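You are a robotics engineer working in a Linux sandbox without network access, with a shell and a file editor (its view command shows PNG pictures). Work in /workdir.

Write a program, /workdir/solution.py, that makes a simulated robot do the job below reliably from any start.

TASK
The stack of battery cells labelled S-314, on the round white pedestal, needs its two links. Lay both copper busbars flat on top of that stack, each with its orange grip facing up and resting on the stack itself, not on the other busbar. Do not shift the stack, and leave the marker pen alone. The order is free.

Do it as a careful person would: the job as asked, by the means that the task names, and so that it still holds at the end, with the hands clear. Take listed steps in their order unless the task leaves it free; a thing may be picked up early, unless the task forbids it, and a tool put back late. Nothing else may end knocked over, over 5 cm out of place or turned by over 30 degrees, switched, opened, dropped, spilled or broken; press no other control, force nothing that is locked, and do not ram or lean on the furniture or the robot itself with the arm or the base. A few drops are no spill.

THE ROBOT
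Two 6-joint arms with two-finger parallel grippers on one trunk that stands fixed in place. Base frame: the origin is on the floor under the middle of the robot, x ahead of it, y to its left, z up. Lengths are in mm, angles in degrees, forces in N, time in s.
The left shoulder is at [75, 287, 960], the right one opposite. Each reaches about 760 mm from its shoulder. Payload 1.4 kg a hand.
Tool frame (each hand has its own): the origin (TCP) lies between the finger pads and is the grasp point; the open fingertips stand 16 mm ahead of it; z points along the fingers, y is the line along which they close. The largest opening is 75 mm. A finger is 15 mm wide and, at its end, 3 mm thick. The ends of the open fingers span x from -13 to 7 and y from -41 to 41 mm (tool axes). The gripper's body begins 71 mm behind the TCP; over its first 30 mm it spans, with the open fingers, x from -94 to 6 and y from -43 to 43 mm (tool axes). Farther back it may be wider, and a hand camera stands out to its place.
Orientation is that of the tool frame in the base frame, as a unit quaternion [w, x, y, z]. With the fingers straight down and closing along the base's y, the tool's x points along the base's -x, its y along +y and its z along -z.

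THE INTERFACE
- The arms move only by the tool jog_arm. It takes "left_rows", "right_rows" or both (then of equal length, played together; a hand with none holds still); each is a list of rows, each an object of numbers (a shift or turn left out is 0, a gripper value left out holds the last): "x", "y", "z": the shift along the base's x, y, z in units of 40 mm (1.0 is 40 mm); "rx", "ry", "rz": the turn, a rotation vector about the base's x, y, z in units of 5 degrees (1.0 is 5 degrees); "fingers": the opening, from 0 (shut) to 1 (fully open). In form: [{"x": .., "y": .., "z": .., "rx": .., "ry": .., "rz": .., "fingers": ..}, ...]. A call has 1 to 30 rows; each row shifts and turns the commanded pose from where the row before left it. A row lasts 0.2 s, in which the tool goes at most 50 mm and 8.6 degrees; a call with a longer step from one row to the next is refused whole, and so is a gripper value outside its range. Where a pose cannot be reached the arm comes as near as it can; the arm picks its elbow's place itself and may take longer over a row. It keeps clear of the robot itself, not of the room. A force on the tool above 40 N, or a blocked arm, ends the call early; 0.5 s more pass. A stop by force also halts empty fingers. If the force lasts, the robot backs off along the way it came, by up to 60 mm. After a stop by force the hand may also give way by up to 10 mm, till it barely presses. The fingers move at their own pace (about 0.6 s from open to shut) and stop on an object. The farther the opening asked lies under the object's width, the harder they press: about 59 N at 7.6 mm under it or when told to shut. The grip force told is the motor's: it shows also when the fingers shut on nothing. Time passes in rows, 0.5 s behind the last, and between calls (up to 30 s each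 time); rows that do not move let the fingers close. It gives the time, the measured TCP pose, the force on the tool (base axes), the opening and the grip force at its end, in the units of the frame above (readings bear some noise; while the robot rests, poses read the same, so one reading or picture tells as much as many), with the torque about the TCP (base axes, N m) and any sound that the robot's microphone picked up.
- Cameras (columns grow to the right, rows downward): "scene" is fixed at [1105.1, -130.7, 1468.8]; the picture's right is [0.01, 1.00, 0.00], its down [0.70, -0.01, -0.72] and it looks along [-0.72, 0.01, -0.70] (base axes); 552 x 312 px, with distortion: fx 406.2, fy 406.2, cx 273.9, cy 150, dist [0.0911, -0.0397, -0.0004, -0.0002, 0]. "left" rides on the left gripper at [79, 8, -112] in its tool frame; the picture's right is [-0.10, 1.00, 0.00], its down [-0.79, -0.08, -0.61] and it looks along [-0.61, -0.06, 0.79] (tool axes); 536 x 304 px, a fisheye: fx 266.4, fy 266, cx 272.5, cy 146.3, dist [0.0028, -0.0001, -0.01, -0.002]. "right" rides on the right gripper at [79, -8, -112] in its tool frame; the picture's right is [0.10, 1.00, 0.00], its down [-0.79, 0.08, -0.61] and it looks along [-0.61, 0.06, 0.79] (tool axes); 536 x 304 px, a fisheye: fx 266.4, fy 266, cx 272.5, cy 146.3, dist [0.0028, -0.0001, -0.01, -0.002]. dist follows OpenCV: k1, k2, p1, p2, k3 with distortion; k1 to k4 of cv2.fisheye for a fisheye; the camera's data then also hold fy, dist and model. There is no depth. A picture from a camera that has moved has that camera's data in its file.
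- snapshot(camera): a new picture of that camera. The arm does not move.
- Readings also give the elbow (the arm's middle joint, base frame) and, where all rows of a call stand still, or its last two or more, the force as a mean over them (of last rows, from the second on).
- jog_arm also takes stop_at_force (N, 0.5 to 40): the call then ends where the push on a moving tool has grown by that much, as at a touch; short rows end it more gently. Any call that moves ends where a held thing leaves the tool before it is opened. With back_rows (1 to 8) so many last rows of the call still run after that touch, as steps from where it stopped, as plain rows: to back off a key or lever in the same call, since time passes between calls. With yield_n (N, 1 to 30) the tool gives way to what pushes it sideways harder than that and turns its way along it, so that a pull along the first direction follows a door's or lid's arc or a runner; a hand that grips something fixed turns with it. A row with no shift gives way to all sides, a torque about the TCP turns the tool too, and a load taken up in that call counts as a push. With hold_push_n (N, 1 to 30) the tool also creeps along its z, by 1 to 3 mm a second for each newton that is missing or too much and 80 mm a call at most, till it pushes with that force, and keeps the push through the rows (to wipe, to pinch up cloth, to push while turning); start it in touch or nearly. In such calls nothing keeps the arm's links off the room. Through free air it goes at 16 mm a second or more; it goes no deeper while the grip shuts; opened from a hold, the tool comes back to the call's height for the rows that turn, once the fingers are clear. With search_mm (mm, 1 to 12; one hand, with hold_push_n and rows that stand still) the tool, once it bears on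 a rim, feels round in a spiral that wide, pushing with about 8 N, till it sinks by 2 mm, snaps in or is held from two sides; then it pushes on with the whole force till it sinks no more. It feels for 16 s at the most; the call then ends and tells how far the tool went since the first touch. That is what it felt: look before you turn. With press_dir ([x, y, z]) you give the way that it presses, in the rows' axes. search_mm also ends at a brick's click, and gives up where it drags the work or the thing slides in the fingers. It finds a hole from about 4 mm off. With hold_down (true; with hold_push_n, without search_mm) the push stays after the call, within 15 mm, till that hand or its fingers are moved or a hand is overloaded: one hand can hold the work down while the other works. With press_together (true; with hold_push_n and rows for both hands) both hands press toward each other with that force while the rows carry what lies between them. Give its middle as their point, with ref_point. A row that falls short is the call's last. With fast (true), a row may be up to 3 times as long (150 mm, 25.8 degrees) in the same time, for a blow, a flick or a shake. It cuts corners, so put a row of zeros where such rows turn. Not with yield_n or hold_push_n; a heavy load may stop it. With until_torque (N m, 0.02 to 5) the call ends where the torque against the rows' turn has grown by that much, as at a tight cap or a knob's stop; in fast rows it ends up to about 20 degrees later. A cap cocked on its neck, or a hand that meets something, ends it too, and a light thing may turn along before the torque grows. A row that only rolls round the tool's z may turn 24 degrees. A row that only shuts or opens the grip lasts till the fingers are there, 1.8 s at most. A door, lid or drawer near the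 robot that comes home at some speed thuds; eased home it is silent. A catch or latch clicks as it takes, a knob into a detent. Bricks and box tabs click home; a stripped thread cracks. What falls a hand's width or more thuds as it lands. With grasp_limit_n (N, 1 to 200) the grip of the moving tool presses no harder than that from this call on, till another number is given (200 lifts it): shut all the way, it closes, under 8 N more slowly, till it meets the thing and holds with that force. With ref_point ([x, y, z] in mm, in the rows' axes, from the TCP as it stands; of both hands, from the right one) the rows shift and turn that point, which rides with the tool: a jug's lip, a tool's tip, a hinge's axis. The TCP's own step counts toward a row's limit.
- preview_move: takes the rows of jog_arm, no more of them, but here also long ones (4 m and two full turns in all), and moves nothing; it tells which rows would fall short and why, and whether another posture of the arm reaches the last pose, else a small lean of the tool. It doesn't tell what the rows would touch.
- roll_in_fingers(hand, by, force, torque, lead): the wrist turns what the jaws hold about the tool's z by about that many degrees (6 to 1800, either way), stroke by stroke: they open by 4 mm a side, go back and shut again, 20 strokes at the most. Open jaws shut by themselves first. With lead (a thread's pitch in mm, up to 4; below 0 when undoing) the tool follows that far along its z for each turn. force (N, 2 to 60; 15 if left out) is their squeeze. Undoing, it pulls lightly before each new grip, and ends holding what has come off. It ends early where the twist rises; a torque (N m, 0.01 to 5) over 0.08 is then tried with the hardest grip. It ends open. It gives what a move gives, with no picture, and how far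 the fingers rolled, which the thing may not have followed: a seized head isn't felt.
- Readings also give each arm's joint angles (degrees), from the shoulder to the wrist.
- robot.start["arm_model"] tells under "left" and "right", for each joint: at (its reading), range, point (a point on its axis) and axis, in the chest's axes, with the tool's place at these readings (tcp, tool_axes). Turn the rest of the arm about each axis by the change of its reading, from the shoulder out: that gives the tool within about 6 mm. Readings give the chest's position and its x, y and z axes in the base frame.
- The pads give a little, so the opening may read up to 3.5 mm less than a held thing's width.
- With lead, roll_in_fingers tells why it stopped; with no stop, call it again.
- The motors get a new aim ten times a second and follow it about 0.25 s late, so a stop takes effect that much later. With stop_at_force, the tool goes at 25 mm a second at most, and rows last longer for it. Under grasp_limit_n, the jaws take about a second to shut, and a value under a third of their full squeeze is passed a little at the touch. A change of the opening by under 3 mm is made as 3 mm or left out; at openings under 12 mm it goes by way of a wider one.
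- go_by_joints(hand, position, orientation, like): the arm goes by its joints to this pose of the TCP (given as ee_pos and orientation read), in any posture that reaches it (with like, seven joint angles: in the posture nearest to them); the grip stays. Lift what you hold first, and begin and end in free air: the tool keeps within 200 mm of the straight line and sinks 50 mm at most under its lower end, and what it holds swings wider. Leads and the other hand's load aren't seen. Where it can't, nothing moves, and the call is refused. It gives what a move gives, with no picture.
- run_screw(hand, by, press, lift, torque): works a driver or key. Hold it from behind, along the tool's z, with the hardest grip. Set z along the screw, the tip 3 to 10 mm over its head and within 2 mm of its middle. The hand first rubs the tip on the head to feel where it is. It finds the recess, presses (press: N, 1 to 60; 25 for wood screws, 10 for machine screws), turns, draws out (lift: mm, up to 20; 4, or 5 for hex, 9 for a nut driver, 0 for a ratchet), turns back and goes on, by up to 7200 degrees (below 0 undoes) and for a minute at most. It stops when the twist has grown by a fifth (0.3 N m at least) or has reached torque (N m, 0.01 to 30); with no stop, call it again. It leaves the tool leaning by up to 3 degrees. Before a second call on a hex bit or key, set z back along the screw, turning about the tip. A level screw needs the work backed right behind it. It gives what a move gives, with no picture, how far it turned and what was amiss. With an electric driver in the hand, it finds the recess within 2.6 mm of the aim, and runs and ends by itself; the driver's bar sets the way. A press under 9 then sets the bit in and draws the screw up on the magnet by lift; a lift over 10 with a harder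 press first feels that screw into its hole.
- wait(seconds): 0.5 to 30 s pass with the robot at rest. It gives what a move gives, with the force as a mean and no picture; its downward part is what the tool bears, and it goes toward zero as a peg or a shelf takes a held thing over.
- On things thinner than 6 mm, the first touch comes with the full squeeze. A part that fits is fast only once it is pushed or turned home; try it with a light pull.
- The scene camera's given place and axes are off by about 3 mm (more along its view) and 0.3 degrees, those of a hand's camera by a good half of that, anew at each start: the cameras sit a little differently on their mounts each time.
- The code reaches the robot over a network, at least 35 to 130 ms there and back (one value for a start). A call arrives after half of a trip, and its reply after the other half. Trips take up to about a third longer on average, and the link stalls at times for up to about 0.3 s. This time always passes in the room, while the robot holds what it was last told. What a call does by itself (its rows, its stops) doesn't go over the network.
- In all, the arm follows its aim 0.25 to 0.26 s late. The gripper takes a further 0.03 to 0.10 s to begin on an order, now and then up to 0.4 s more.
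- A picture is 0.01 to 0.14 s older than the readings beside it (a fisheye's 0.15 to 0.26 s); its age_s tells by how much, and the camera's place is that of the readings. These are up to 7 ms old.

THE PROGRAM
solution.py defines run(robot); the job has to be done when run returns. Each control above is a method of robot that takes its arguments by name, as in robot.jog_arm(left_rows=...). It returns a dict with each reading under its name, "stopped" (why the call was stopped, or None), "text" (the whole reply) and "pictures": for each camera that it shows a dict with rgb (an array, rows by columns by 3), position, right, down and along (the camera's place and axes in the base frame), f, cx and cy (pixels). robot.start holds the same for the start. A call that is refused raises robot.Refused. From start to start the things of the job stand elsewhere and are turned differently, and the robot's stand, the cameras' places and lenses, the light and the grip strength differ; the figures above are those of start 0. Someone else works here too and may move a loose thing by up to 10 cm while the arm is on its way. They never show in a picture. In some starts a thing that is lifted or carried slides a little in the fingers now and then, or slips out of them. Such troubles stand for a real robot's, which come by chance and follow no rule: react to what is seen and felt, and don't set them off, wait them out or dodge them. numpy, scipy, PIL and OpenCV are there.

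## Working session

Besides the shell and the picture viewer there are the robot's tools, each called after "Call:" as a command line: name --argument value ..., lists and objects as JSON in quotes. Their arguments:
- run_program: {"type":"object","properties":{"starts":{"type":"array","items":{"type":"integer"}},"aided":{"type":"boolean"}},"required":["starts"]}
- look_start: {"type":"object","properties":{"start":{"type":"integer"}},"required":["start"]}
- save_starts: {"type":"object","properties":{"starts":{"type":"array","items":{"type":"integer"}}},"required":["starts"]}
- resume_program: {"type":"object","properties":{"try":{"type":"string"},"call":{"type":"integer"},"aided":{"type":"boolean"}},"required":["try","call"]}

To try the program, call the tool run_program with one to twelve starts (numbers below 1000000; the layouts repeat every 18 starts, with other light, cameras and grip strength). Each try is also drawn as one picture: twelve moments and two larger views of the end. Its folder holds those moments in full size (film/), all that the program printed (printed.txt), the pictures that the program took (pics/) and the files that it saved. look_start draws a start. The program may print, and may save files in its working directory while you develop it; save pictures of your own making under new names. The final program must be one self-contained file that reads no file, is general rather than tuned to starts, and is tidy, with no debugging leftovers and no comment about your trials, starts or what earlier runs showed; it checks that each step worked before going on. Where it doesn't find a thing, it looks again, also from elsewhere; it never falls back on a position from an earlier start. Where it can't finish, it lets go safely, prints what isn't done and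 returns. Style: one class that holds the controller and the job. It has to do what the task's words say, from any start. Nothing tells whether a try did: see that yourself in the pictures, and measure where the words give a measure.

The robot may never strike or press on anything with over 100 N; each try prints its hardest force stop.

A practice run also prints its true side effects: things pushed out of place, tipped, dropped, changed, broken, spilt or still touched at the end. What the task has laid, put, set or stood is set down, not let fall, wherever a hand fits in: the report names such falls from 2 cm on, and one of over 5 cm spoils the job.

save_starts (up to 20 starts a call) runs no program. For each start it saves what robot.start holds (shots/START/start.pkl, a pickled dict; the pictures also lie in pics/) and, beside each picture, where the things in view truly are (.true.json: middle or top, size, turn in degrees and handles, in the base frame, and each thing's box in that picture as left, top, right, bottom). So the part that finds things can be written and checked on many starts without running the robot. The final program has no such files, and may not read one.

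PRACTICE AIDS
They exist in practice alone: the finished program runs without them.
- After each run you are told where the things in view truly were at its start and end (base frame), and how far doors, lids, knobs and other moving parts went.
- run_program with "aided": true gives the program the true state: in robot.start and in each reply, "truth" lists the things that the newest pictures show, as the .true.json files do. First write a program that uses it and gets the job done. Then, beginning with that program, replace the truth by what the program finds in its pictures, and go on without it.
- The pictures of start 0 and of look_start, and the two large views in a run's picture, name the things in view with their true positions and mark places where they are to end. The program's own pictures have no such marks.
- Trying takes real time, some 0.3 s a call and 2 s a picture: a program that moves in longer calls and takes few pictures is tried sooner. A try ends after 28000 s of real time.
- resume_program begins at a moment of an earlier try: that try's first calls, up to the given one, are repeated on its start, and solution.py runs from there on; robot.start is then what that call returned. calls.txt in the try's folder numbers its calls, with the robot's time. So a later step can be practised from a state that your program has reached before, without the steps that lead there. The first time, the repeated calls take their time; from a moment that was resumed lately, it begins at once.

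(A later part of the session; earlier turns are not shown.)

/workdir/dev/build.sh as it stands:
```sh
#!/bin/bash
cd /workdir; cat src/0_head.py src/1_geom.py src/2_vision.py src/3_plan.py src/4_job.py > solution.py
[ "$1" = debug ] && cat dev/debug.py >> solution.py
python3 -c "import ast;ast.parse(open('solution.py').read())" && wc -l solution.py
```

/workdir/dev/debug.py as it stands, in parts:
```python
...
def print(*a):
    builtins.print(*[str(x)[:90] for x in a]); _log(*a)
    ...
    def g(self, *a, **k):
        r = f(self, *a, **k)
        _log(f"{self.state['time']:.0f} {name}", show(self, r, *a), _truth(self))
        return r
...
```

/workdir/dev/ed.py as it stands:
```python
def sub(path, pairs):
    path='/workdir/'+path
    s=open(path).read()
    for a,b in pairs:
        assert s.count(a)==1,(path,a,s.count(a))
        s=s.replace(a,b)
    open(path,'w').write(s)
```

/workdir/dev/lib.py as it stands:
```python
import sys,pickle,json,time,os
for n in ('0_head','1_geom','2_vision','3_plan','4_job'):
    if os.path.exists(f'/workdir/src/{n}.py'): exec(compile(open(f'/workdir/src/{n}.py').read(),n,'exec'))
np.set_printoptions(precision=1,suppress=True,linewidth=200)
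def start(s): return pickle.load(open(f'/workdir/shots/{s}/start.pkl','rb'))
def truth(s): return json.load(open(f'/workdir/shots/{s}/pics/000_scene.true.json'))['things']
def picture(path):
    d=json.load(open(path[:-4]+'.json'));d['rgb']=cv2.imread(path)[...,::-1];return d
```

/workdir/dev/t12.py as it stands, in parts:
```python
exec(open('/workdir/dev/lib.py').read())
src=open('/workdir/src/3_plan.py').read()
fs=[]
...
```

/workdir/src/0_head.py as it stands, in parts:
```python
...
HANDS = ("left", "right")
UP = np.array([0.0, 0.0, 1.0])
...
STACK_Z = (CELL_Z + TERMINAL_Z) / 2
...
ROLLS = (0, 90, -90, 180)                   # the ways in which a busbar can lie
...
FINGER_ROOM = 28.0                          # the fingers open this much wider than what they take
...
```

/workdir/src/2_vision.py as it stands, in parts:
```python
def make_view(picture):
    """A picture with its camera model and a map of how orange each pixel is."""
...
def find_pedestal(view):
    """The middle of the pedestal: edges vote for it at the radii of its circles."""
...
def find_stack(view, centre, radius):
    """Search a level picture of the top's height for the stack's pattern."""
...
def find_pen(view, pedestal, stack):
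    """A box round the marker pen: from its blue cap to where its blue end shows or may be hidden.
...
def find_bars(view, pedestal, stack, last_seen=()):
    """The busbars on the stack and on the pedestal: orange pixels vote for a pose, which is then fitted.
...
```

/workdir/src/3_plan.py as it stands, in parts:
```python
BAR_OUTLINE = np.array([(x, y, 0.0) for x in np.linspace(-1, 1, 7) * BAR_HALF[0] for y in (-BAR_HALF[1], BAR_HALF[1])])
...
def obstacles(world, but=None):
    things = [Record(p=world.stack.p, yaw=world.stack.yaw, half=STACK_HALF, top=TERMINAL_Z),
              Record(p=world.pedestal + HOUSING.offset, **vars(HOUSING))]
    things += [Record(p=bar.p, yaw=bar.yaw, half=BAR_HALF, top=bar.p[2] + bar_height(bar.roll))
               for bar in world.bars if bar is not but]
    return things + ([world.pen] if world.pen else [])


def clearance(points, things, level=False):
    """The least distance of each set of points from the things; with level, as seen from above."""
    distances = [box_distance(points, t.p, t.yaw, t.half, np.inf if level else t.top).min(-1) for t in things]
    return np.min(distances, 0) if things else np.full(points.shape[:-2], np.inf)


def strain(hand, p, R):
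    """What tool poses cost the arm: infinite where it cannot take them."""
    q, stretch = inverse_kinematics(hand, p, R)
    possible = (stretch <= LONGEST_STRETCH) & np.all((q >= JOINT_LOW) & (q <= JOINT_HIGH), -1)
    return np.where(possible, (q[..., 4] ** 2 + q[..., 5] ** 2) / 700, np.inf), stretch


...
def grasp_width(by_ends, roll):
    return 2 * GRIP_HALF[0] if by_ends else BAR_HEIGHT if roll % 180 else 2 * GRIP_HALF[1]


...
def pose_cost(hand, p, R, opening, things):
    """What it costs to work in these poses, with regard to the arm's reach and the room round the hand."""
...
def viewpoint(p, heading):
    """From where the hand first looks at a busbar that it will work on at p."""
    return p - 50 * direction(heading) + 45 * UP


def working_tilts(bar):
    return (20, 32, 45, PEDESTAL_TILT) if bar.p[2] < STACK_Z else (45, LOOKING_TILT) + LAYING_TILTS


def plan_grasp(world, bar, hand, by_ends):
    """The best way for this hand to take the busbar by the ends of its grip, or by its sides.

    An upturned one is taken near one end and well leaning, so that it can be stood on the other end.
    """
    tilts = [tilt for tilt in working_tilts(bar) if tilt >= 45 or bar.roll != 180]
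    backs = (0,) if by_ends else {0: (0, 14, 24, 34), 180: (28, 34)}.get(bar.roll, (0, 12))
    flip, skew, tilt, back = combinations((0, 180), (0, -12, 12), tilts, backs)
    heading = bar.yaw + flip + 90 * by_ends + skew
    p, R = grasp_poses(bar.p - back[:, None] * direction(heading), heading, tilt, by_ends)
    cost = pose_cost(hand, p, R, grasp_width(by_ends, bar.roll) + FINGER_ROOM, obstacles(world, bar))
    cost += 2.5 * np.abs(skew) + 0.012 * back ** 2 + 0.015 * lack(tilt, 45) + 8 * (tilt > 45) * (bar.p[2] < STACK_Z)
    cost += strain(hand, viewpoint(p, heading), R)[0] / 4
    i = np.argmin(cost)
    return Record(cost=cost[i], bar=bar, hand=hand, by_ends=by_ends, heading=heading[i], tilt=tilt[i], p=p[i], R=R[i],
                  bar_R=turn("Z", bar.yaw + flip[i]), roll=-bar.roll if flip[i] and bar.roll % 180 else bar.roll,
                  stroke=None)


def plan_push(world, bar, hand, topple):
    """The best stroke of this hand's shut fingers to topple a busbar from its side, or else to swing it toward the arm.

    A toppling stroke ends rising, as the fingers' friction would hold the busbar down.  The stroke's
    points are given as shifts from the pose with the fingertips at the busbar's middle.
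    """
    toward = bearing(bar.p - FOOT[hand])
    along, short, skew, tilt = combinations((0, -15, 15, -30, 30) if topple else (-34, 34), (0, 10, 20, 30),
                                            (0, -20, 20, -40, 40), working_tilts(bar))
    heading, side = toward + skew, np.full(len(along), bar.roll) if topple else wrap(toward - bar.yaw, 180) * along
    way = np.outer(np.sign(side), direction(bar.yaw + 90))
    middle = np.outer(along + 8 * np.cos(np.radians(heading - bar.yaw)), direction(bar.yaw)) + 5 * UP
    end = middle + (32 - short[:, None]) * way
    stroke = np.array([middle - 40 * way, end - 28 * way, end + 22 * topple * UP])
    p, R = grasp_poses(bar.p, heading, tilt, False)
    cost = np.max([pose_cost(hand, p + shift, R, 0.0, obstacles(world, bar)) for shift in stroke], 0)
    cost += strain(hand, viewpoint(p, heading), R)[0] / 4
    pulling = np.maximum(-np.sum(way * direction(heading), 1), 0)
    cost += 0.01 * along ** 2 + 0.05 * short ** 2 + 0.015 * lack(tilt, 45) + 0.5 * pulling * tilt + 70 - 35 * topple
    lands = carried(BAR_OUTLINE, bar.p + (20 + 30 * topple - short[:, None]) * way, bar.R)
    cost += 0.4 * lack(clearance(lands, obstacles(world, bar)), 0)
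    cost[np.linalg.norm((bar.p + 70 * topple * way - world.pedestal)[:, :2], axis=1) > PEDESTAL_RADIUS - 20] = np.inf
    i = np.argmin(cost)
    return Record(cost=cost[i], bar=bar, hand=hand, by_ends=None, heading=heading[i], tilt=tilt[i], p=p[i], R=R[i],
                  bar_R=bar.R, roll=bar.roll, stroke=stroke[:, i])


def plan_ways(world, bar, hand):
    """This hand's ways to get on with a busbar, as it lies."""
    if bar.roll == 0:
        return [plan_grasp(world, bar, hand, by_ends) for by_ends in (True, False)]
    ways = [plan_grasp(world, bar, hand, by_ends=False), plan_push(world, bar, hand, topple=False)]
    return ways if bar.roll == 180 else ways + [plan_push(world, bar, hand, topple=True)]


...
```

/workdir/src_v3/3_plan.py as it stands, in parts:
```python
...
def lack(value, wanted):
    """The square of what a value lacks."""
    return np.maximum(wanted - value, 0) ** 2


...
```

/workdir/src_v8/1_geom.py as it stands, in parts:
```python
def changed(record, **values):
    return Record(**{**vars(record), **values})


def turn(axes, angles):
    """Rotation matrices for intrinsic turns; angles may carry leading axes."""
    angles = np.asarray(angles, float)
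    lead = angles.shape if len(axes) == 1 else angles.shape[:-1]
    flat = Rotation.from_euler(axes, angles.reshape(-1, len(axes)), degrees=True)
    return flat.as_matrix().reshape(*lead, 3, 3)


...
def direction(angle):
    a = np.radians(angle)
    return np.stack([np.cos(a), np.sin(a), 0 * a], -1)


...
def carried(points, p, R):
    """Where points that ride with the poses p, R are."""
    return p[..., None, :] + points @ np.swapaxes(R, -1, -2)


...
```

View /workdir/m0.png

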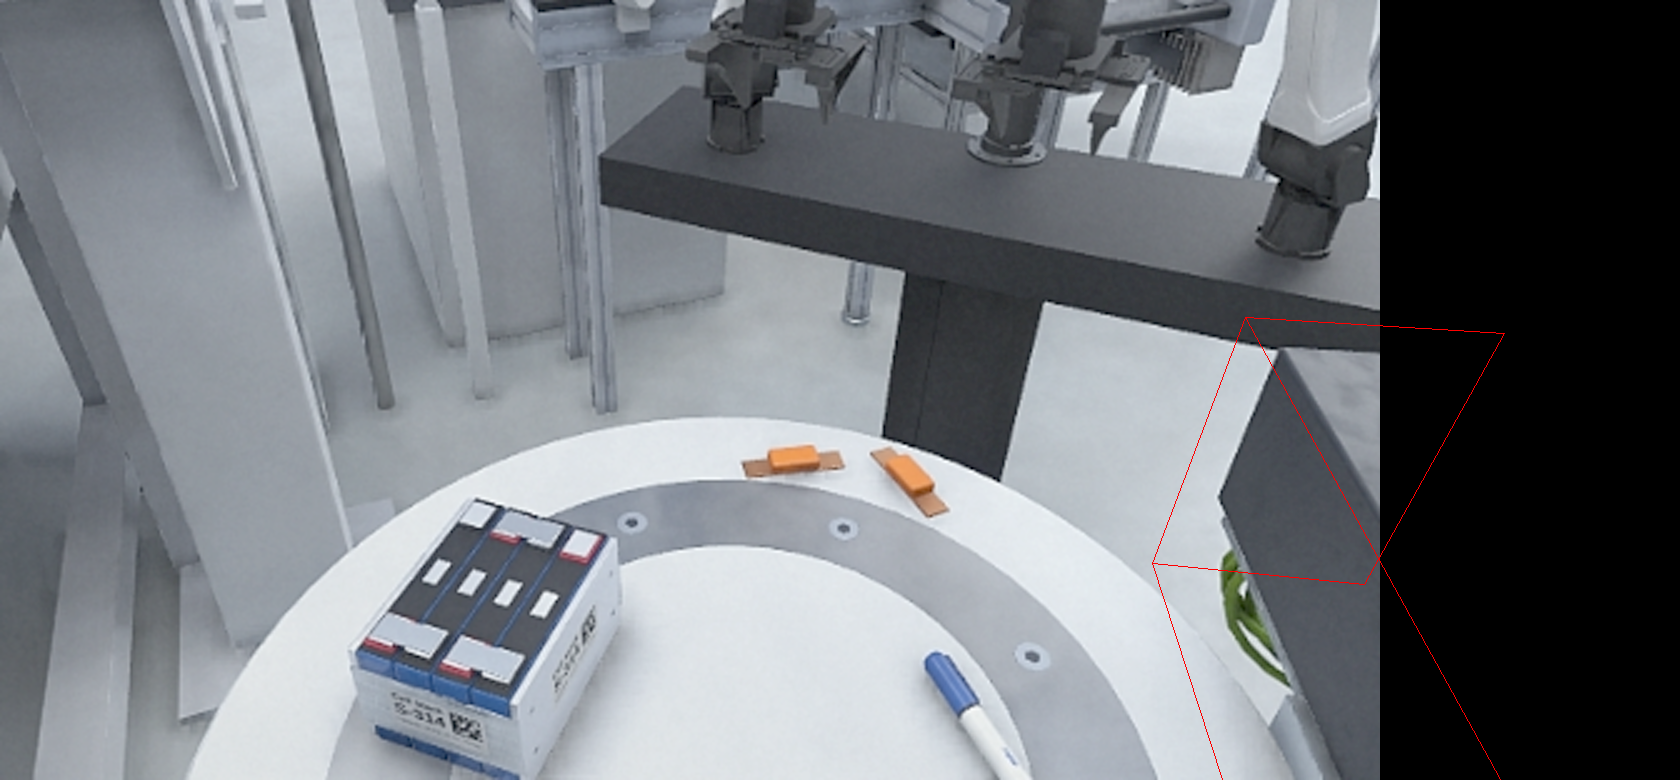

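```bash
cd /workdir; rm -rf src_v9; cp -r src src_v9; cat dev/ed.py; cat > /tmp/e1.py <<'E'
exec(open('dev/ed.py').read())
sub('src/3_plan.py',[
('''    return p - 50 * direction(heading) + 45 * UP

''','''    return p - 50 * direction(heading) + 45 * UP


def approach_cost(hand, poses, R, lookout, opening, things):
    """The cost of the worst of these poses, which the hand comes to from its viewpoint."""
    costs = [pose_cost(hand, p, R, opening, things) for p in (*poses, lookout)]
    return np.max(costs, 0) + strain(hand, lookout, R)[0] / 4

'''),
('''    cost = pose_cost(hand, p, R, grasp_width(by_ends, bar.roll) + FINGER_ROOM, obstacles(world, bar))
    cost += 2.5 * np.abs(skew) + 0.012 * back ** 2 + 0.015 * lack(tilt, 45) + 8 * (tilt > 45) * (bar.p[2] < STACK_Z)
    cost += strain(hand, viewpoint(p, heading), R)[0] / 4
''','''    opening = grasp_width(by_ends, bar.roll) + FINGER_ROOM
    cost = approach_cost(hand, [p], R, viewpoint(p, heading), opening, obstacles(world, bar))
    cost += 2.5 * np.abs(skew) + 0.012 * back ** 2 + 0.015 * lack(tilt, 45) + 8 * (tilt > 45) * (bar.p[2] < STACK_Z)
'''),
('''    cost = np.max([pose_cost(hand, p + shift, R, 0.0, obstacles(world, bar)) for shift in stroke], 0)
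    cost += strain(hand, viewpoint(p, heading), R)[0] / 4
''','''    cost = approach_cost(hand, p + stroke, R, viewpoint(p, heading), 0.0, obstacles(world, bar))
'''),
])
E
python3 /tmp/e1.py; cat dev/t13.py | head -50; ls dev
```

```text
def sub(path, pairs):
    path='/workdir/'+path
    s=open(path).read()
    for a,b in pairs:
        assert s.count(a)==1,(path,a,s.count(a))
        s=s.replace(a,b)
    open(path,'w').write(s)
exec(open('/workdir/dev/lib.py').read())
import glob
src=open('/workdir/src/2_vision.py').read()
exec(src.replace("    cap, top = blob.mean(0)","    global AREA; AREA=len(blob)*(np.linalg.norm(blob.mean(0)-view.position)/view.K[0,0])**2\n    cap, top = blob.mean(0)"))
out={}
for d in glob.glob('/workdir/shots/*'):
    s=int(d.split('/')[-1]); v=make_view(start(s)['pictures']['scene']); ped=find_pedestal(v); st=find_stack(v,ped,330)
    pen=find_pen(v,ped,st)
    out.setdefault(s%18,[]).append((s,None if pen is None else (pen.cap-st.p)[:2],pen and pen.yaw,pen and pen.half[0],AREA))
for k in sorted(out):
    good=[o for o in out[k] if o[1] is not None]; med=np.median([o[1] for o in good],0)
    print(k,med,' '.join(f"{o[0]}:None" if o[1] is None else f"{o[4]:.0f}"+(f"(s{o[0]} d{np.linalg.norm(o[1]-med):.0f} y{wrap(o[2]+135):.0f} h{o[3]:.0f})" if np.linalg.norm(o[1]-med)>10 or abs(wrap(o[2]+135,180))>12 else '') for o in out[k]))
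base.py
build.sh
crop.py
debug.py
e2.py
e3.py
e4.py
e5.py
ed.py
kin.py
kin0.py
lib.py
mkset.py
mksights.py
mont.py
o1.py
off.py
ov.py
ov2.py
pics.py
rel.py
set.json
sights.json
stage_flip.py
stage_pen.py
stage_repick.py
stage_side.py
sum.py
t1.py
t10.py
t11.py
t12.py
t13.py
t14.py
t15.py
t16.py
t17.py
t2.py
t3.py
t5.py
t6.py
t7.py
t8.py
t9.py
td.py
v0.py
```

```bash
cd /workdir; for f in t2 t14 t15 t16; do echo "== $f"; cat dev/$f.py; done | cut -c1-260
```

```text
== t2
exec(open('/workdir/dev/lib.py').read())
for s in range(int(sys.argv[1]),int(sys.argv[2])):
    v=make_view(start(s)['pictures']['scene']);T=truth(s)
    t=[x for x in T if 'stack' in x['name']]
    t0=time.time();ped=find_pedestal(v);st=find_stack(v,ped,330) if ped is not None else None
    if st is None: print(s,'NO STACK',ped,t);continue
    t=t[0];pen=find_pen(v,ped,st);t1=time.time()
    bars=find_bars(v,ped,st)
    e=st.p[:2]-t['centre'][:2]
    vis=in_picture(v,project(v,st.p+box(45,45,0,14)),2).mean()
    o=f'{s} st {e} {wrap(st.yaw-t["yaw"]):.1f} {st.score:.2f} vis {vis:.2f} pen {pen is not None} n={len(bars)}'
    bad=len(bars)!=2 or st.score<.85 or vis<1 or pen is None
    for b in T:
        if 'bus' in b['name'] and bars:
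            f=min(bars,key=lambda f:np.linalg.norm(f.p[:2]-b['centre'][:2]));d=f.p[:2]-b['centre'][:2]-e;dy=wrap(f.yaw-b["yaw"],180)
            o+=f' | {d} {f.p[2]:.0f} {dy:.1f} r{f.roll} {f.misfit:.2f} {f.seen:.2f}'
            bad|=np.linalg.norm(d)>6 or abs(dy)>3 or f.misfit>.17 or f.roll
    if bad or len(sys.argv)>3: print(o,f'{t1-t0:.1f} {time.time()-t1:.1f}')
== t14
exec(open('/workdir/dev/lib.py').read())
import glob,copy
def unit(v): return v/np.linalg.norm(v,axis=-1,keepdims=True)
def al(view,ped,st,mode):
    view=copy.copy(view)
    for it in range(2 if mode else 1):
        s=find_stack(view,st.p,90)
        if s is None: return view
        c=box(*STACK_HALF,0,0)[::2]
        seen=s.p+c@turn('Z',st.yaw+wrap(s.yaw-st.yaw,180)).T; known=st.p+c@turn('Z',st.yaw).T
        if mode==0:
            view.axes=view.axes@Rotation.from_rotvec(np.cross(unit(s.p-view.position),unit(st.p-view.position))).as_matrix().T;continue
        if mode==2:
            p=find_pedestal(view)
            if p is not None and np.linalg.norm(p-ped)<80: seen=np.vstack([seen,p]);known=np.vstack([known,ped])
        view.axes=view.axes@Rotation.align_vectors(unit(known-view.position),unit(seen-view.position))[0].as_matrix().T
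    return view
E={0:[],1:[],2:[],3:[]}
for d in sorted(glob.glob('/workdir/runs/044_*'))[int(sys.argv[1])::2]:
    pics=sorted(glob.glob(d+'/pics/*.png'))
    v=make_view(picture([p for p in pics if 'scene' in p][1])); ped=find_pedestal(v); st=find_stack(v,ped,330); bars=find_bars(v,ped,st)
    for p in [p for p in pics if 'scene' not in p and '/000' not in p][-6:]:
        hv=make_view(picture(p)); o=''
        for m in (0,1,2,3):
            a=al(hv,ped,st,m) if m<3 else hv
            e=[min(np.linalg.norm(b.p-k.p) for k in bars) for b in find_bars(a,ped,st)]; E[m]+=e; o+=f' | {np.array(e)}'.ljust(16)
        print(p.split('/')[3],p[-13:],find_stack(hv,st.p,90) is not None,o,flush=True)
print({m:np.percentile(E[m],[50,90]) for m in E})
== t15
exec(open('/workdir/dev/lib.py').read())
import glob
class J: pass
for d in sorted(glob.glob('/workdir/runs/04[45]_*'))[int(sys.argv[1])::2]:
    pics=sorted(glob.glob(d+'/pics/*.png'))
    v=make_view(picture([p for p in pics if 'scene' in p][1])); ped=find_pedestal(v); st=find_stack(v,ped,330); bars=find_bars(v,ped,st)
    j=J(); j.world=Record(stack=st,pedestal=ped); o=''
    for p in [p for p in pics if 'scene' not in p and '/000' not in p][-6:]:
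        hv=make_view(picture(p)); hv.covered=hv.grey<0.3*hv.level
        a=BusbarJob.aligned(j,hv); pen=find_pen(a,ped,st)
        e=[int(min(np.linalg.norm(b.p-k.p) for k in bars)) for b in find_bars(a,ped,st) if b.seen>0.5]
        o+=' | '+(f"{(pen.cap-st.p)[:2].round()} y{wrap(pen.yaw-45):.0f} h{pen.half[0]:.0f}" if pen else 'None')+f' {e}'
    print(d[-13:],o,flush=True)
== t16
exec(open('/workdir/dev/lib.py').read())
d='/workdir/runs/046_start5064/pics/'
ims=[]
for n,p,y in (('134_left',(520.3,22.2,770),61),('144_left',(520.3,22.2,770),61),('152_right',(552,11,770),87),('157_left',(552,11,770),87),('177_right',(552,11,770),87),('139_right',(520.3,22.2,770),61)):
    v=make_view(picture(d+n+'.png')); v.covered=v.grey<0.3*v.level
    p=np.array(p,float);R=turn('Z',y)
    for roll in ROLLS:
        b=locate_bar(v,p,R,roll,(20,20,20,4,4,8),v.covered); f=fit_bar(v,p,R,roll,(20,20,20,4,4,8),v.covered)
        print(n,roll,b and (b.p-p,rotation_vector(b.R@R.T),round(b.misfit,2)),'|',f and (f.p-p,rotation_vector(f.R@R.T),round(f.misfit,2)))
    o=np.clip(v.orange/np.percentile(v.orange[v.orange>0.6],70),0,1)
    ims.append(cv2.resize(np.hstack([v.rgb[30:150,170:370,::-1],np.repeat((o*255).astype(np.uint8)[30:150,170:370,None],3,2)]),None,fx=2,fy=2))
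cv2.imwrite('/workdir/m1.png',np.vstack([np.hstack(ims[i:i+2]) for i in (0,2,4)]))
```

```bash
cd /workdir; cat > dev/t18.py <<'E'
import sys
D=sys.argv[1]
exec(open('/workdir/dev/lib.py').read().replace('/workdir/src/','/workdir/'+D+'/'))
rng=np.random.default_rng(0)
W=[]
for s in range(18):
    v=make_view(start(s)['pictures']['scene']);ped=find_pedestal(v);st=find_stack(v,ped,330)
    w=Record(view=v,pedestal=ped,stack=st,pen=find_pen(v,ped,st),bars=find_bars(v,ped,st),failures=[]);W.append(w)
    o=f'{s} '
    for bar in w.bars:
        gs=[g for h in HANDS for g in plan_ways(w,bar,h)]
        o+=' | '+' '.join(f'{g.hand[0]}{int(g.by_ends)}:{g.cost:.0f}' for g in gs)
    print(o)
res={r:[] for r in ROLLS}
for i in range(400):
    w=W[i%18]; roll=ROLLS[rng.integers(4)] if i%2 else 0
    while True:
        p=np.r_[rng.uniform(430,760),rng.uniform(-280,250),770.];yaw=rng.uniform(0,360)
        bar=Record(p=p,yaw=yaw,R=turn('Z',yaw),roll=roll); ww=changed(w,bars=[bar])
        if np.linalg.norm(p-w.pedestal)<330 and clearance(carried(BAR_OUTLINE,p,bar.R),obstacles(ww,bar),level=True)>3: break
    res[roll].append(min(g.cost for h in HANDS for g in plan_ways(ww,bar,h)))
for r in ROLLS:
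    a=np.array(res[r]); print(r,len(a),'inf',np.isinf(a).sum(),'>100',(a>100).sum(),'>50',(a>50).sum(),'median',np.median(a))
E
(python3 dev/t18.py src_v9 > /tmp/a.txt &  python3 dev/t18.py src > /tmp/b.txt; wait); paste -d'\n' /tmp/a.txt /tmp/b.txt
```

```text
0  | l1:0 l0:18 r1:inf r0:0 | l1:inf l0:inf r1:0 r0:inf
0  | l1:1 l0:19 r1:inf r0:1 | l1:inf l0:inf r1:0 r0:inf
1  | l1:8 l0:4 r1:66 r0:2 | l1:inf l0:2 r1:inf r0:inf
1  | l1:9 l0:5 r1:71 r0:2 | l1:inf l0:2 r1:inf r0:inf
2  | l1:97 l0:20 r1:105 r0:59 | l1:43 l0:0 r1:0 r0:20
2  | l1:inf l0:20 r1:105 r0:59 | l1:45 l0:1 r1:0 r0:30
3  | l1:43 l0:1 r1:0 r0:20 | l1:0 l0:18 r1:46 r0:3
3  | l1:45 l0:1 r1:0 r0:25 | l1:0 l0:20 r1:48 r0:3
4  | l1:2 l0:57 r1:3 r0:22 | l1:inf l0:inf r1:45 r0:2
4  | l1:2 l0:57 r1:4 r0:22 | l1:inf l0:inf r1:45 r0:3
5  | l1:0 l0:41 r1:41 r0:1 | l1:72 l0:70 r1:inf r0:59
5  | l1:0 l0:54 r1:41 r0:1 | l1:72 l0:70 r1:inf r0:59
6  | l1:8 l0:4 r1:9 r0:4 | l1:1 l0:14 r1:5 r0:15
6  | l1:10 l0:4 r1:10 r0:4 | l1:2 l0:18 r1:5 r0:15
7  | l1:9 l0:12 r1:0 r0:inf | l1:inf l0:1 r1:66 r0:inf
7  | l1:11 l0:12 r1:0 r0:inf | l1:inf l0:1 r1:66 r0:inf
8  | l1:2 l0:40 r1:inf r0:30 | l1:3 l0:59 r1:49 r0:0
8  | l1:2 l0:40 r1:inf r0:30 | l1:3 l0:59 r1:60 r0:0
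9  | l1:2 l0:11 r1:68 r0:inf | l1:3 l0:64 r1:inf r0:1
9  | l1:3 l0:22 r1:68 r0:inf | l1:3 l0:67 r1:inf r0:1
10  | l1:inf l0:70 r1:inf r0:5 | l1:1 l0:58 r1:21 r0:18
10  | l1:inf l0:70 r1:inf r0:5 | l1:1 l0:58 r1:21 r0:18
11  | l1:44 l0:3 r1:0 r0:50 | l1:4 l0:9 r1:136 r0:0
11  | l1:44 l0:3 r1:0 r0:57 | l1:12 l0:11 r1:136 r0:1
12  | l1:inf l0:inf r1:4 r0:16 | l1:75 l0:1 r1:5 r0:7
12  | l1:inf l0:inf r1:5 r0:16 | l1:75 l0:1 r1:6 r0:8
13  | l1:0 l0:21 r1:inf r0:9 | l1:28 l0:3 r1:13 r0:3
13  | l1:0 l0:33 r1:inf r0:9 | l1:28 l0:3 r1:13 r0:3
14  | l1:7 l0:5 r1:3 r0:inf | l1:9 l0:inf r1:41 r0:4
14  | l1:8 l0:17 r1:3 r0:inf | l1:9 l0:inf r1:41 r0:4
15  | l1:4 l0:9 r1:5 r0:7 | l1:2 l0:28 r1:4 r0:8
15  | l1:4 l0:11 r1:5 r0:8 | l1:3 l0:28 r1:5 r0:10
16  | l1:23 l0:0 r1:22 r0:83 | l1:39 l0:1 r1:5 r0:7
16  | l1:40 l0:0 r1:22 r0:83 | l1:40 l0:1 r1:6 r0:8
17  | l1:inf l0:0 r1:26 r0:inf | l1:13 l0:2 r1:4 r0:7
17  | l1:inf l0:0 r1:72 r0:inf | l1:14 l0:3 r1:5 r0:9
0 236 inf 11 >100 12 >50 23 median 1.656701437369286
0 236 inf 11 >100 13 >50 26 median 1.9850344009005991
90 44 inf 6 >100 8 >50 13 median 4.379496103844094
90 44 inf 6 >100 8 >50 14 median 5.875382411606278
-90 61 inf 8 >100 11 >50 15 median 7.5887931860947315
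-90 61 inf 8 >100 11 >50 16 median 8.995165105033484
180 59 inf 3 >100 5 >50 18 median 17.469323711827265
180 59 inf 3 >100 5 >50 18 median 19.480514087553242
```

```bash
cd /workdir; dev/build.sh debug; cat dev/sum.py
```

```text
1473 solution.py
import sys,glob,re
for d in sorted(glob.glob(f'/workdir/runs/{sys.argv[1]}'+('' if '_' in sys.argv[1] else '_*')),key=lambda d:int(d.split('start')[1])):
    L=open((glob.glob(d+'/**/log.txt',recursive=True)+[d+'/printed.txt'])[0]).read().splitlines()
    print('==',d.split('/')[-1],'lines',len(L))
    for l in L:
        if len(sys.argv)>2 and re.search(sys.argv[2],l) or l.startswith(('Setback','Both','Not','Trace','  File')) or 'Error' in l: print('  ',l[:210])
```

Call:
run_program --starts '[5080,5081,5082,5083,5084,5085,5086,5087,5088,5089,5090,5091]' --aided true

```text
start 5080: the program ran to its end; ended at 168 s after 105 calls; force stops 0; side effects: none; picture: runs/054_start5080/film.png
truly, at the start (base frame, mm): copper busbar middle [655.0, -211.0, 777.0], turned -141.0 degrees; cell stack middle [808.0, -135.0, 818.0], turned 45.0 degrees; copper busbar middle [579.0, -5.0, 777.0], turned 84.0 degrees
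truly, at the end (base frame, mm): copper busbar middle [766.0, -166.0, 873.0], turned 124.0 degrees; cell stack middle [808.0, -135.0, 818.0], turned 45.0 degrees; copper busbar middle [798.0, -142.0, 868.0], turned 123.0 degrees
Setback: something has been moved.
Both busbars lie on the stack.

start 5081: the program ran to its end; ended at 355 s after 237 calls; force stops 0; side effects: none; picture: runs/054_start5081/film.png
truly, at the start (base frame, mm): copper busbar middle [670.0, 50.0, 777.0], turned 23.0 degrees; cell stack middle [786.0, -48.0, 818.0], turned -134.0 degrees; copper busbar middle [508.0, 44.0, 777.0], turned -121.0 degrees
truly, at the end (base frame, mm): copper busbar middle [746.0, -76.0, 873.0], turned -54.0 degrees; cell stack middle [786.0, -48.0, 818.0], turned -134.0 degrees; copper busbar middle [776.0, -57.0, 868.0], turned 124.0 degrees
Setback: the busbar is not where it was seen.
Setback: stopped in row 5 (left hand): the held thing left the tool; the commanded pose is
Setback: stopped in row 5 (right hand): the held thing left the tool; the commanded pose i
Setback: stopped in row 5 (right hand): the held thing left the tool; the commanded pose i
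Setback: stopped in row 4 (right hand): the held thing left the tool; the commanded pose i
Setback: stopped in row 11 (right hand): the held thing left the tool; the commanded pose 
Both busbars lie on the stack.

start 5082: the program ran to its end; ended at 115 s after 85 calls; force stops 0; side effects: none; picture: runs/054_start5082/film.png
truly, at the start (base frame, mm): copper busbar middle [472.0, -37.0, 777.0], turned -2.0 degrees; cell stack middle [692.0, -27.0, 818.0], turned 27.0 degrees; copper busbar middle [537.0, 59.0, 777.0], turned 85.0 degrees
truly, at the end (base frame, mm): copper busbar middle [673.0, -38.0, 868.0], turned -63.0 degrees; cell stack middle [692.0, -27.0, 818.0], turned 27.0 degrees; copper busbar middle [710.0, -18.0, 868.0], turned 115.0 degrees
Both busbars lie on the stack.

start 5083: the program ran to its end; ended at 153 s after 103 calls; force stops 0; side effects: none; picture: runs/054_start5083/film.png
truly, at the start (base frame, mm): copper busbar middle [530.0, 72.0, 777.0], turned -60.0 degrees; cell stack middle [681.0, -62.0, 818.0], turned 80.0 degrees; copper busbar middle [596.0, 107.0, 777.0], turned 158.0 degrees
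truly, at the end (base frame, mm): copper busbar middle [700.0, -49.0, 871.0], turned -80.0 degrees; cell stack middle [681.0, -62.0, 818.0], turned 80.0 degrees; copper busbar middle [661.0, -71.0, 871.0], turned 100.0 degrees
Setback: something has been moved.
Both busbars lie on the stack.

start 5084: the program ran to its end; ended at 238 s after 171 calls; force stops 0; side effects: none; picture: runs/054_start5084/film.png
truly, at the start (base frame, mm): copper busbar middle [537.0, -99.0, 777.0], turned -158.0 degrees; cell stack middle [760.0, -70.0, 818.0], turned -141.0 degrees; copper busbar middle [624.0, 116.0, 777.0], turned -135.0 degrees
truly, at the end (base frame, mm): copper busbar middle [749.0, -77.0, 868.0], turned -54.0 degrees; cell stack middle [760.0, -70.0, 818.0], turned -141.0 degrees; copper busbar middle [723.0, -105.0, 873.0], turned -54.0 degrees
Setback: something has been moved.
Both busbars lie on the stack.

start 5085: the program ran to its end; ended at 166 s after 114 calls; force stops 0; side effects: none; picture: runs/054_start5085/film.png
truly, at the start (base frame, mm): copper busbar middle [569.0, 57.0, 777.0], turned 53.0 degrees; cell stack middle [713.0, -107.0, 818.0], turned 65.0 degrees; copper busbar middle [549.0, 156.0, 777.0], turned -78.0 degrees
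truly, at the end (base frame, mm): copper busbar middle [730.0, -100.0, 871.0], turned 90.0 degrees; cell stack middle [713.0, -107.0, 818.0], turned 65.0 degrees; copper busbar middle [685.0, -114.0, 871.0], turned -89.0 degrees
Both busbars lie on the stack.

start 5086: the program ran to its end; ended at 164 s after 118 calls; force stops 0; side effects: none; picture: runs/054_start5086/film.png
truly, at the start (base frame, mm): copper busbar middle [659.0, -18.0, 777.0], turned -165.0 degrees; cell stack middle [685.0, -225.0, 818.0], turned 37.0 degrees; copper busbar middle [579.0, 47.0, 777.0], turned -101.0 degrees
truly, at the end (base frame, mm): copper busbar middle [673.0, -234.0, 868.0], turned -60.0 degrees; cell stack middle [685.0, -225.0, 818.0], turned 37.0 degrees; copper busbar middle [701.0, -214.0, 868.0], turned -59.0 degrees
Both busbars lie on the stack.

start 5087: the program ran to its end; ended at 147 s after 103 calls; force stops 0; side effects: none; picture: runs/054_start5087/film.png
truly, at the start (base frame, mm): copper busbar middle [523.0, -34.0, 777.0], turned 124.0 degrees; cell stack middle [703.0, -130.0, 818.0], turned 110.0 degrees; copper busbar middle [491.0, 101.0, 777.0], turned -150.0 degrees
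truly, at the end (base frame, mm): copper busbar middle [727.0, -129.0, 871.0], turned 106.0 degrees; cell stack middle [703.0, -130.0, 818.0], turned 110.0 degrees; copper busbar middle [683.0, -127.0, 871.0], turned -75.0 degrees
Setback: something has been moved.
Both busbars lie on the stack.

start 5088: the program ran to its end; ended at 113 s after 72 calls; force stops 0; side effects: none; picture: runs/054_start5088/film.png
truly, at the start (base frame, mm): copper busbar middle [658.0, -218.0, 777.0], turned -43.0 degrees; cell stack middle [821.0, -184.0, 818.0], turned -110.0 degrees; copper busbar middle [540.0, -32.0, 777.0], turned 160.0 degrees
truly, at the end (base frame, mm): copper busbar middle [779.0, -198.0, 872.0], turned -95.0 degrees; cell stack middle [821.0, -184.0, 818.0], turned -110.0 degrees; copper busbar middle [821.0, -199.0, 871.0], turned 89.0 degrees
Setback: something has been moved.
Both busbars lie on the stack.

start 5089: the program ran to its end; ended at 155 s after 110 calls; force stops 0; side effects: none; picture: runs/054_start5089/film.png
truly, at the start (base frame, mm): copper busbar middle [552.0, -15.0, 777.0], turned -1.0 degrees; cell stack middle [781.0, -27.0, 818.0], turned 20.0 degrees; copper busbar middle [513.0, 144.0, 777.0], turned -105.0 degrees; marker pen middle [667.0, 101.0, 779.0], turned -135.0 degrees
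truly, at the end (base frame, mm): copper busbar middle [772.0, -33.0, 868.0], turned -74.0 degrees; cell stack middle [781.0, -27.0, 818.0], turned 20.0 degrees; copper busbar middle [731.0, -42.0, 873.0], turned -75.0 degrees
Setback: something has been moved.
Both busbars lie on the stack.

start 5090: the program ran to its end; ended at 150 s after 107 calls; force stops 0; side effects: none; picture: runs/054_start5090/film.png
truly, at the start (base frame, mm): copper busbar middle [610.0, -61.0, 777.0], turned -125.0 degrees; cell stack middle [704.0, -149.0, 818.0], turned 54.0 degrees; copper busbar middle [550.0, 115.0, 777.0], turned 118.0 degrees
truly, at the end (base frame, mm): copper busbar middle [687.0, -163.0, 868.0], turned 137.0 degrees; cell stack middle [704.0, -149.0, 818.0], turned 54.0 degrees; copper busbar middle [714.0, -132.0, 868.0], turned 139.0 degrees
Both busbars lie on the stack.

start 5091: the program ran to its end; ended at 100 s after 71 calls; force stops 0; side effects: none; picture: runs/054_start5091/film.png
truly, at the start (base frame, mm): copper busbar middle [509.0, -71.0, 777.0], turned -100.0 degrees; cell stack middle [678.0, -141.0, 818.0], turned 126.0 degrees; copper busbar middle [445.0, 72.0, 777.0], turned 94.0 degrees
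truly, at the end (base frame, mm): copper busbar middle [671.0, -131.0, 868.0], turned -142.0 degrees; cell stack middle [678.0, -141.0, 818.0], turned 126.0 degrees; copper busbar middle [645.0, -100.0, 873.0], turned 38.0 degrees
Both busbars lie on the stack.
```

```bash
cd /workdir; cut -c1-235 runs/054_start5081/log.txt
```

```text
10 aligned  [670 50 777 y23 t0] [508 44 777 y-121 t0]
13 aligned  [670 50 777 y23 t0] [508 44 777 y-121 t0]
18 aligned  [670 50 777 y23 t0] [508 44 777 y-121 t0]
25 aligned  [670 50 777 y23 t0] [508 44 777 y-121 t0]
28 aligned  [670 50 777 y23 t0] [508 44 777 y-121 t0]
33 aligned  [670 50 777 y23 t0] [508 44 777 y-121 t0]
36 survey stack [787.5 -47.2] y-134 [506.5  46.2 770. ] y60 r0 m0.08 s1.01 | [669.7  52.5 770. ] y22 r0 m0.10 s1.08 [670 50 777 y23 t0] [508 44 777 y-121 t0]
36 choose_grasp left ends=True cost 14 head 330 tilt 45 layer right [670 50 777 y23 t0] [508 44 777 y-121 t0]
42 sight d[  4.2  -0.9 -13.8] E[-2.6  5.2  0.3] miss[-60.2  -4.6  52.5] r0 m0.12 str307 [670 50 777 y23 t0] [508 44 777 y-121 t0]
Setback: the busbar is not where it was seen.
51 survey stack [787.5 -47.2] y-134 [444.1  53.2 770. ] y58 r0 m0.10 s1.01 | [669.7  52.6 770. ] y22 r0 m0.10 s1.08 [670 50 777 y23 t0] [446 51 777 y-122 t0]
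51 choose_grasp left ends=True cost 14 head 328 tilt 45 layer right [670 50 777 y23 t0] [446 51 777 y-122 t0]
56 sight d[  6.1  -0.6 -14.8] E[-2.1  7.5  1.1] miss[-62.3  -5.   52.2] r0 m0.06 str254 [670 50 777 y23 t0] [446 51 777 y-122 t0]
59 sight d[  7.7   1.8 -10.5] E[-2.7  8.3  1.1] miss[-8.5 -3.6 22.8] r0 m0.05 str327 [670 50 777 y23 t0] [446 51 777 y-122 t0]
64 touch_down err [ 3.2 -2.8  1.3] str334 [670 50 777 y23 t0] [446 51 777 y-122 t0]
64 sight d[ 9.   1.6 -8.6] E[-2.7  8.3  1.3] miss[ 4.6 -0.5  1.3] r0 m0.06 str335 [670 50 777 y23 t0] [446 51 777 y-122 t0]
Setback: stopped in row 5 (left hand): the held thing left the tool; the commanded pose is now the measured one.
74 survey stack [787.5 -47.2] y-134 [456.2  55.3 770. ] y48 r0 m0.10 s1.01 | [669.6  52.6 770. ] y22 r0 m0.10 s1.08 [670 50 777 y23 t0] [458 53 777 y-131 t0]
74 choose_grasp right ends=False cost 14 head 48 tilt 45 layer right [670 50 777 y23 t0] [458 53 777 y-131 t0]
81 sight d[ 10.8   2.5 -12.7] E[-0.9 -0.8  1.5] miss[-57.2   7.2  58.8] r0 m0.02 str327 [670 50 777 y23 t0] [458 53 777 y-131 t0]
83 sight d[13.4  4.5 -9.6] E[-1.5 -1.4  1. ] miss[-15.5   0.6  17.6] r0 m0.01 str364 [670 50 777 y23 t0] [458 53 777 y-131 t0]
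89 touch_down err [2.8 1.5 6.5] str373 [670 50 777 y23 t0] [458 53 777 y-131 t0]
89 sight d[12.1  7.2 -8.4] E[-1.5 -1.4  0.1] miss[-0.3 -3.9  5. ] r0 m0.02 str374 [670 50 777 y23 t0] [458 53 777 y-131 t0]
92 check_hold [13.3  2.2 17.1] rot[-64.2   2.2 -59.9] w24.1 [670 50 777 y23 t0] [457 50 808 y-132 t1]
95 check_hold [14.1  1.5 17.9] rot[-63.9   3.8 -59.1] w24.1 [670 50 777 y23 t0] [492 49 806 y-179 t2]
95 hover [504.  52. 770.] y0 tilt 48 cost 17 err [-1.4 -2.3 -5.7] [670 50 777 y23 t0] [492 49 806 y-179 t2]
101 touch_down err [-1.3  0.4  1.1] str421 [670 50 777 y23 t0] [492 53 778 y-178 t3]
104 let_go  [670 50 777 y23 t0] [492 53 777 y-178 t0]
110 survey stack [787.5 -47.2] y-134 [490.5  55.4 770. ] y2 r0 m0.10 s1.01 | [669.7  52.5 770. ] y22 r0 m0.10 s1.08 [670 50 777 y23 t0] [492 53 777 y-178 t0]
110 choose_grasp right ends=True cost 9 head 92 tilt 45 layer right [670 50 777 y23 t0] [492 53 777 y-178 t0]
117 sight d[ 2.6  0.2 -8.3] E[-0.5  5.1  1.7] miss[-54.4   2.7  46.6] r0 m0.07 str444 [670 50 777 y23 t0] [492 53 777 y-178 t0]
119 sight d[ 3.4  0.  -6.1] E[-0.6  5.4  1.8] miss[-10.5  -0.1  23.6] r0 m0.08 str471 [670 50 777 y23 t0] [492 53 777 y-178 t0]
124 touch_down err [5.8 0.5 7.1] str473 [670 50 777 y23 t0] [492 53 777 y-178 t0]
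124 sight d[ 4.8 -0.3 -5.1] E[-0.6  5.4  1.9] miss[ 0.3 -4.9  7.1] r0 m0.11 str475 [670 50 777 y23 t0] [492 53 777 y-178 t0]
Setback: stopped in row 5 (right hand): the held thing left the tool; the commanded pose is now the measured one.
134 survey stack [787.5 -47.2] y-134 [488.7  55.1 770. ] y164 r0 m0.09 s1.01 | [669.7  52.5 770. ] y22 r0 m0.10 s1.08 [670 50 777 y23 t0] [489 53 777 y166 t0]
134 choose_grasp right ends=True cost 4 head 434 tilt 45 layer right [670 50 777 y23 t0] [489 53 777 y166 t0]
141 sight d[ 3.5 -0.7 -9.2] E[-0.9  5.3  2.1] miss[-53.6   5.2  48.2] r0 m0.08 str392 [670 50 777 y23 t0] [489 53 777 y166 t0]
144 sight d[ 3.7 -0.2 -7.1] E[-0.9  5.2  2.5] miss[-10.6  -0.2  23.7] r0 m0.09 str439 [670 50 777 y23 t0] [489 53 777 y166 t0]
149 touch_down err [1.5 3.3 4.7] str442 [670 50 777 y23 t0] [490 53 777 y165 t0]
149 sight d[ 4.5  0.2 -5.7] E[-0.9  5.2  2.1] miss[ 2.9 -0.3  4.5] r0 m0.12 str443 [670 50 777 y23 t0] [490 53 777 y165 t0]
Setback: stopped in row 5 (right hand): the held thing left the tool; the commanded pose is now the measured one.
159 survey stack [787.5 -47.2] y-134 [485.7  54.2 770. ] y161 r0 m0.09 s1.01 | [669.7  52.6 770. ] y22 r0 m0.10 s1.08 [670 50 777 y23 t0] [486 52 777 y162 t0]
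159 choose_grasp right ends=True cost 3 head 431 tilt 45 layer right [670 50 777 y23 t0] [486 52 777 y162 t0]
166 sight d[ 3.2 -0.4 -9.6] E[-0.6  5.   2.7] miss[-54.4   4.4  51.2] r0 m0.07 str383 [670 50 777 y23 t0] [486 52 777 y162 t0]
169 sight d[ 3.5  0.1 -7.1] E[-0.9  5.2  2. ] miss[-10.7  -0.9  22.2] r0 m0.08 str432 [670 50 777 y23 t0] [486 52 777 y162 t0]
173 touch_down err [0.8 1.3 4.8] str434 [670 50 777 y23 t0] [486 52 777 y162 t0]
173 sight d[ 4.1  0.6 -5.5] E[-0.9  5.2  2. ] miss[ 0.7 -0.   4.3] r0 m0.12 str435 [670 50 777 y23 t0] [486 52 777 y162 t0]
177 check_hold [11.   1.5 20.8] rot[ 0.3 -4.5  1.4] w42.9 [670 50 777 y23 t0] [483 51 809 y162 t1]
183 check_hold [11.4  1.9 20. ] rot[-0.8 -3.3  0.6] w42.9 [670 50 777 y23 t0] [764 -60 911 y127 t41]
183 hover [777.3 -54.5 861. ] y-54 tilt 82 cost 25 err [-1.2 -0.7 -3.4] [670 50 777 y23 t0] [764 -60 911 y127 t41]
192 touch_down err [ 0.6  0.5 -4.5] str502 [670 50 777 y23 t0] [767 -62 875 y125 t42]
192 measure_held ok seen 0.87 m0.10 err [-2.2 -0.1] 1 [670 50 777 y23 t0] [767 -62 875 y125 t42]
   correct 10.1 [-8.7 -5.1] off [11.5  5.5  0.5] -0.2 tilt 82.0
195 check_hold [13.   2.2 21.6] rot[-0.6 -3.3  0.8] w42.9 [670 50 777 y23 t0] [774 -60 918 y125 t43]
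195 hover [775.3 -55.9 861. ] y-54 tilt 82 cost 30 err [2.1 0.3 5.6] [670 50 777 y23 t0] [774 -60 918 y125 t43]
204 touch_down err [ 1.8  1.  -1.8] str508 [670 50 777 y23 t0] [773 -59 875 y126 t42]
204 measure_held ok seen 0.87 m0.10 err [-2.2 -0.8] -1 [670 50 777 y23 t0] [773 -59 875 y126 t42]
   correct 1.8 [-0.6 -1.5] off [11.9  6.5 -1.4] 0.2 tilt 82.0
207 let_go  [670 50 777 y23 t0] [776 -57 868 y124 t0]
214 survey stack [787.3 -46.9] y-134 [776.4 -57.3 863.5] y124 r0 m0.07 s1.19 mg13 way[  8.5 -29.5 -33.1] laid=True | [669.7  52.5 770. ] y22 r0 m0.10 s1.08 [670 50 777 y23 t0] [776 -57 868 y124 t0]
214 choose_grasp right ends=False cost 49 head 22 tilt 49 layer right [670 50 777 y23 t0] [776 -57 868 y124 t0]
223 sight d[ 13.3   1.1 -12.6] E[-1.2 -0.   1.7] miss[-62.7   6.2  56.8] r0 m0.02 str448 [670 50 777 y23 t0] [776 -57 868 y124 t0]
225 sight d[ 15.3   2.2 -10. ] E[-1.4  0.3  1.9] miss[-15.   -1.4  17.4] r0 m0.01 str492 [670 50 777 y23 t0] [776 -57 868 y124 t0]
229 touch_down err [1.3 1.3 8.9] str506 [670 50 777 y23 t0] [776 -57 868 y124 t0]
229 sight d[16.5  4.1 -8.4] E[-1.4  0.3  1.8] miss[-1.9 -0.9  7.4] r0 m0.01 str506 [670 50 777 y23 t0] [776 -57 868 y124 t0]
232 check_hold [-11.    2.4  51. ] rot[-63.2   2.7 -60.4] w23.9 [668 50 810 y22 t1] [776 -57 868 y124 t0]
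Setback: stopped in row 4 (right hand): the held thing left the tool; the commanded pose is now the measured one.
242 survey stack [787.3 -46.9] y-134 [776.4 -57.2 863.5] y124 r0 m0.07 s1.19 mg13 way[  8.5 -29.5 -33.1] laid=True | [634.8  42.5 770. ] y30 r0 m0.10 s1.06 [635 40 777 y31 t0] [776 -57 868 y124 t0]
242 choose_grasp right ends=False cost 24 head 30 tilt 45 layer right [635 40 777 y31 t0] [776 -57 868 y124 t0]
249 sight d[ 10.    2.2 -13. ] E[-1.3 -0.   1.4] miss[-52.    5.2  66.1] r0 m0.02 str439 [635 40 777 y31 t0] [776 -57 868 y124 t0]
252 sight d[ 14.    2.1 -10.4] E[-1.7 -0.6  0.7] miss[-11.3   3.5  25.4] r0 m0.01 str480 [635 40 777 y31 t0] [776 -57 868 y124 t0]
257 touch_down err [5.6 5.4 9.8] str489 [635 40 777 y31 t0] [776 -57 868 y124 t0]
257 sight d[15.7  4.7 -8.7] E[-1.7 -0.6  0.8] miss[3. 1. 8.] r0 m0.01 str492 [635 40 777 y31 t0] [776 -57 868 y124 t0]
261 check_hold [ 0.7  1.9 36.1] rot[-63.2   2.9 -61.1] w23.9 [635 44 814 y31 t1] [776 -57 868 y124 t0]
Setback: stopped in row 11 (right hand): the held thing left the tool; the commanded pose is now the measured one.
270 survey stack [787.3 -46.9] y-134 [776.4 -57.2 863.5] y124 r0 m0.07 s1.19 mg13 way[  8.5 -29.5 -33. ] laid=True | [558.6   4.  770. ] y-2 r0 m0.08 s1.03 [560 2 777 y-2 t0] [776 -57 868 y124 t0]
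270 choose_grasp left ends=False cost 17 head -2 tilt 45 layer right [560 2 777 y-2 t0] [776 -57 868 y124 t0]
277 sight d[ 14.8   4.9 -15.8] E[-0.7  2.1  1.5] miss[-67.9  -3.8  57.6] r0 m0.02 str400 [560 2 777 y-2 t0] [776 -57 868 y124 t0]
280 sight d[ 18.6   5.1 -11.9] E[-0.8  1.5  2. ] miss[-15.3  -1.1  19.2] r0 m0.01 str443 [560 2 777 y-2 t0] [776 -57 868 y124 t0]
285 touch_down err [ 1.  -1.1  3. ] str450 [560 2 777 y-2 t0] [776 -57 868 y124 t0]
285 sight d[ 20.3   4.1 -10.2] E[-0.8  1.5  1.9] miss[-2.2 -0.3  1.7] r0 m0.01 str451 [560 2 777 y-2 t0] [776 -57 868 y124 t0]
288 check_hold [ 7.5  2.1 18.3] rot[-65.   -0.8 -63.4] w24.1 [559 3 810 y-1 t1] [776 -57 868 y124 t0]
292 check_hold [ 8.1  1.8 17. ] rot[-63.6  -1.4 -64.6] w24.1 [567 -4 807 y-49 t2] [776 -57 868 y124 t0]
292 hover [584.  -8. 770.] y312 tilt 45 cost 7 err [-4.   2.5 -5.4] [567 -4 807 y-49 t2] [776 -57 868 y124 t0]
298 touch_down err [-0.6  1.9  0.7] str450 [572 -2 778 y-49 t3] [776 -57 868 y124 t0]
300 let_go  [572 -2 777 y-49 t0] [776 -57 868 y124 t0]
307 survey stack [787.3 -46.9] y-134 [776.5 -57.3 863.5] y124 r0 m0.07 s1.19 mg13 way[  8.5 -29.5 -33. ] laid=True | [570.5  -0.3 770. ] y131 r0 m0.08 s1.03 [572 -2 777 y-49 t0] [776 -57 868 y124 t0]
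307 choose_grasp right ends=True cost 0 head 401 tilt 45 layer right [572 -2 777 y-49 t0] [776 -57 868 y124 t0]
313 sight d[  6.1   1.2 -11.5] E[-1.5  6.   1.4] miss[-63.5   5.1  44.6] r0 m0.06 str386 [572 -2 777 y-49 t0] [776 -57 868 y124 t0]
316 sight d[ 5.6  1.3 -7.7] E[-1.5  5.9  2.1] miss[-10.8  -1.7  20.1] r0 m0.08 str455 [572 -2 777 y-49 t0] [776 -57 868 y124 t0]
321 touch_down err [3.4 0.  4.7] str459 [572 -2 777 y-49 t0] [776 -57 868 y124 t0]
321 sight d[ 5.7  0.9 -7. ] E[-1.5  5.9  1.6] miss[ 2.6 -1.9  5.3] r0 m0.11 str459 [572 -2 777 y-49 t0] [776 -57 868 y124 t0]
324 check_hold [11.9  2.4 20.8] rot[-0.9 -3.3  1.9] w42.9 [569 -4 808 y-49 t1] [776 -57 868 y124 t0]
330 check_hold [13.2  2.3 18.8] rot[-1.4 -3.7  1.8] w42.9 [740 -77 904 y-55 t33] [776 -57 868 y124 t0]
330 hover [744.6 -77.4 866. ] y-54 tilt 74 cost 16 err [-3.4 -1.6 -7.9] [740 -77 904 y-55 t33] [776 -57 868 y124 t0]
336 touch_down err [ 0.5 -0.5  2.2] str491 [745 -79 879 y-56 t34] [776 -57 868 y124 t0]
336 measure_held ok seen 0.86 m0.13 err [-1.4  1.7] 1 [745 -79 879 y-56 t34] [776 -57 868 y124 t0]
   correct 3.7 [2.3 2.6] off [10.4  4.8  0.9] 0.5 tilt 74.0
344 touch_down err [ 0.7 -0.   0.4] str489 [744 -78 879 y-55 t34] [776 -57 868 y124 t0]
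344 measure_held ok seen 0.84 m0.13 err [-1.6  0.4] -0 [744 -78 879 y-55 t34] [776 -57 868 y124 t0]
   correct 2.7 [1.1 2.3] off [9.7 3.3 1.3] 1.0 tilt 74.0
347 let_go  [746 -76 873 y-54 t0] [776 -57 868 y124 t0]
355 survey stack [787.5 -47.2] y-134 [776.3 -57.3 863.5] y124 r0 m0.07 s1.19 mg12 way[  8.2 -29.5 -32.7] laid=True | [746.  -73.1 863.5] y126 r0 m0.06 s1.14 mg2 way[-23.3   2.9 -12.9] laid=True [746 -76 873 y-54 t0] [776 -57 868 y124 t
Both busbars lie on the stack.
```

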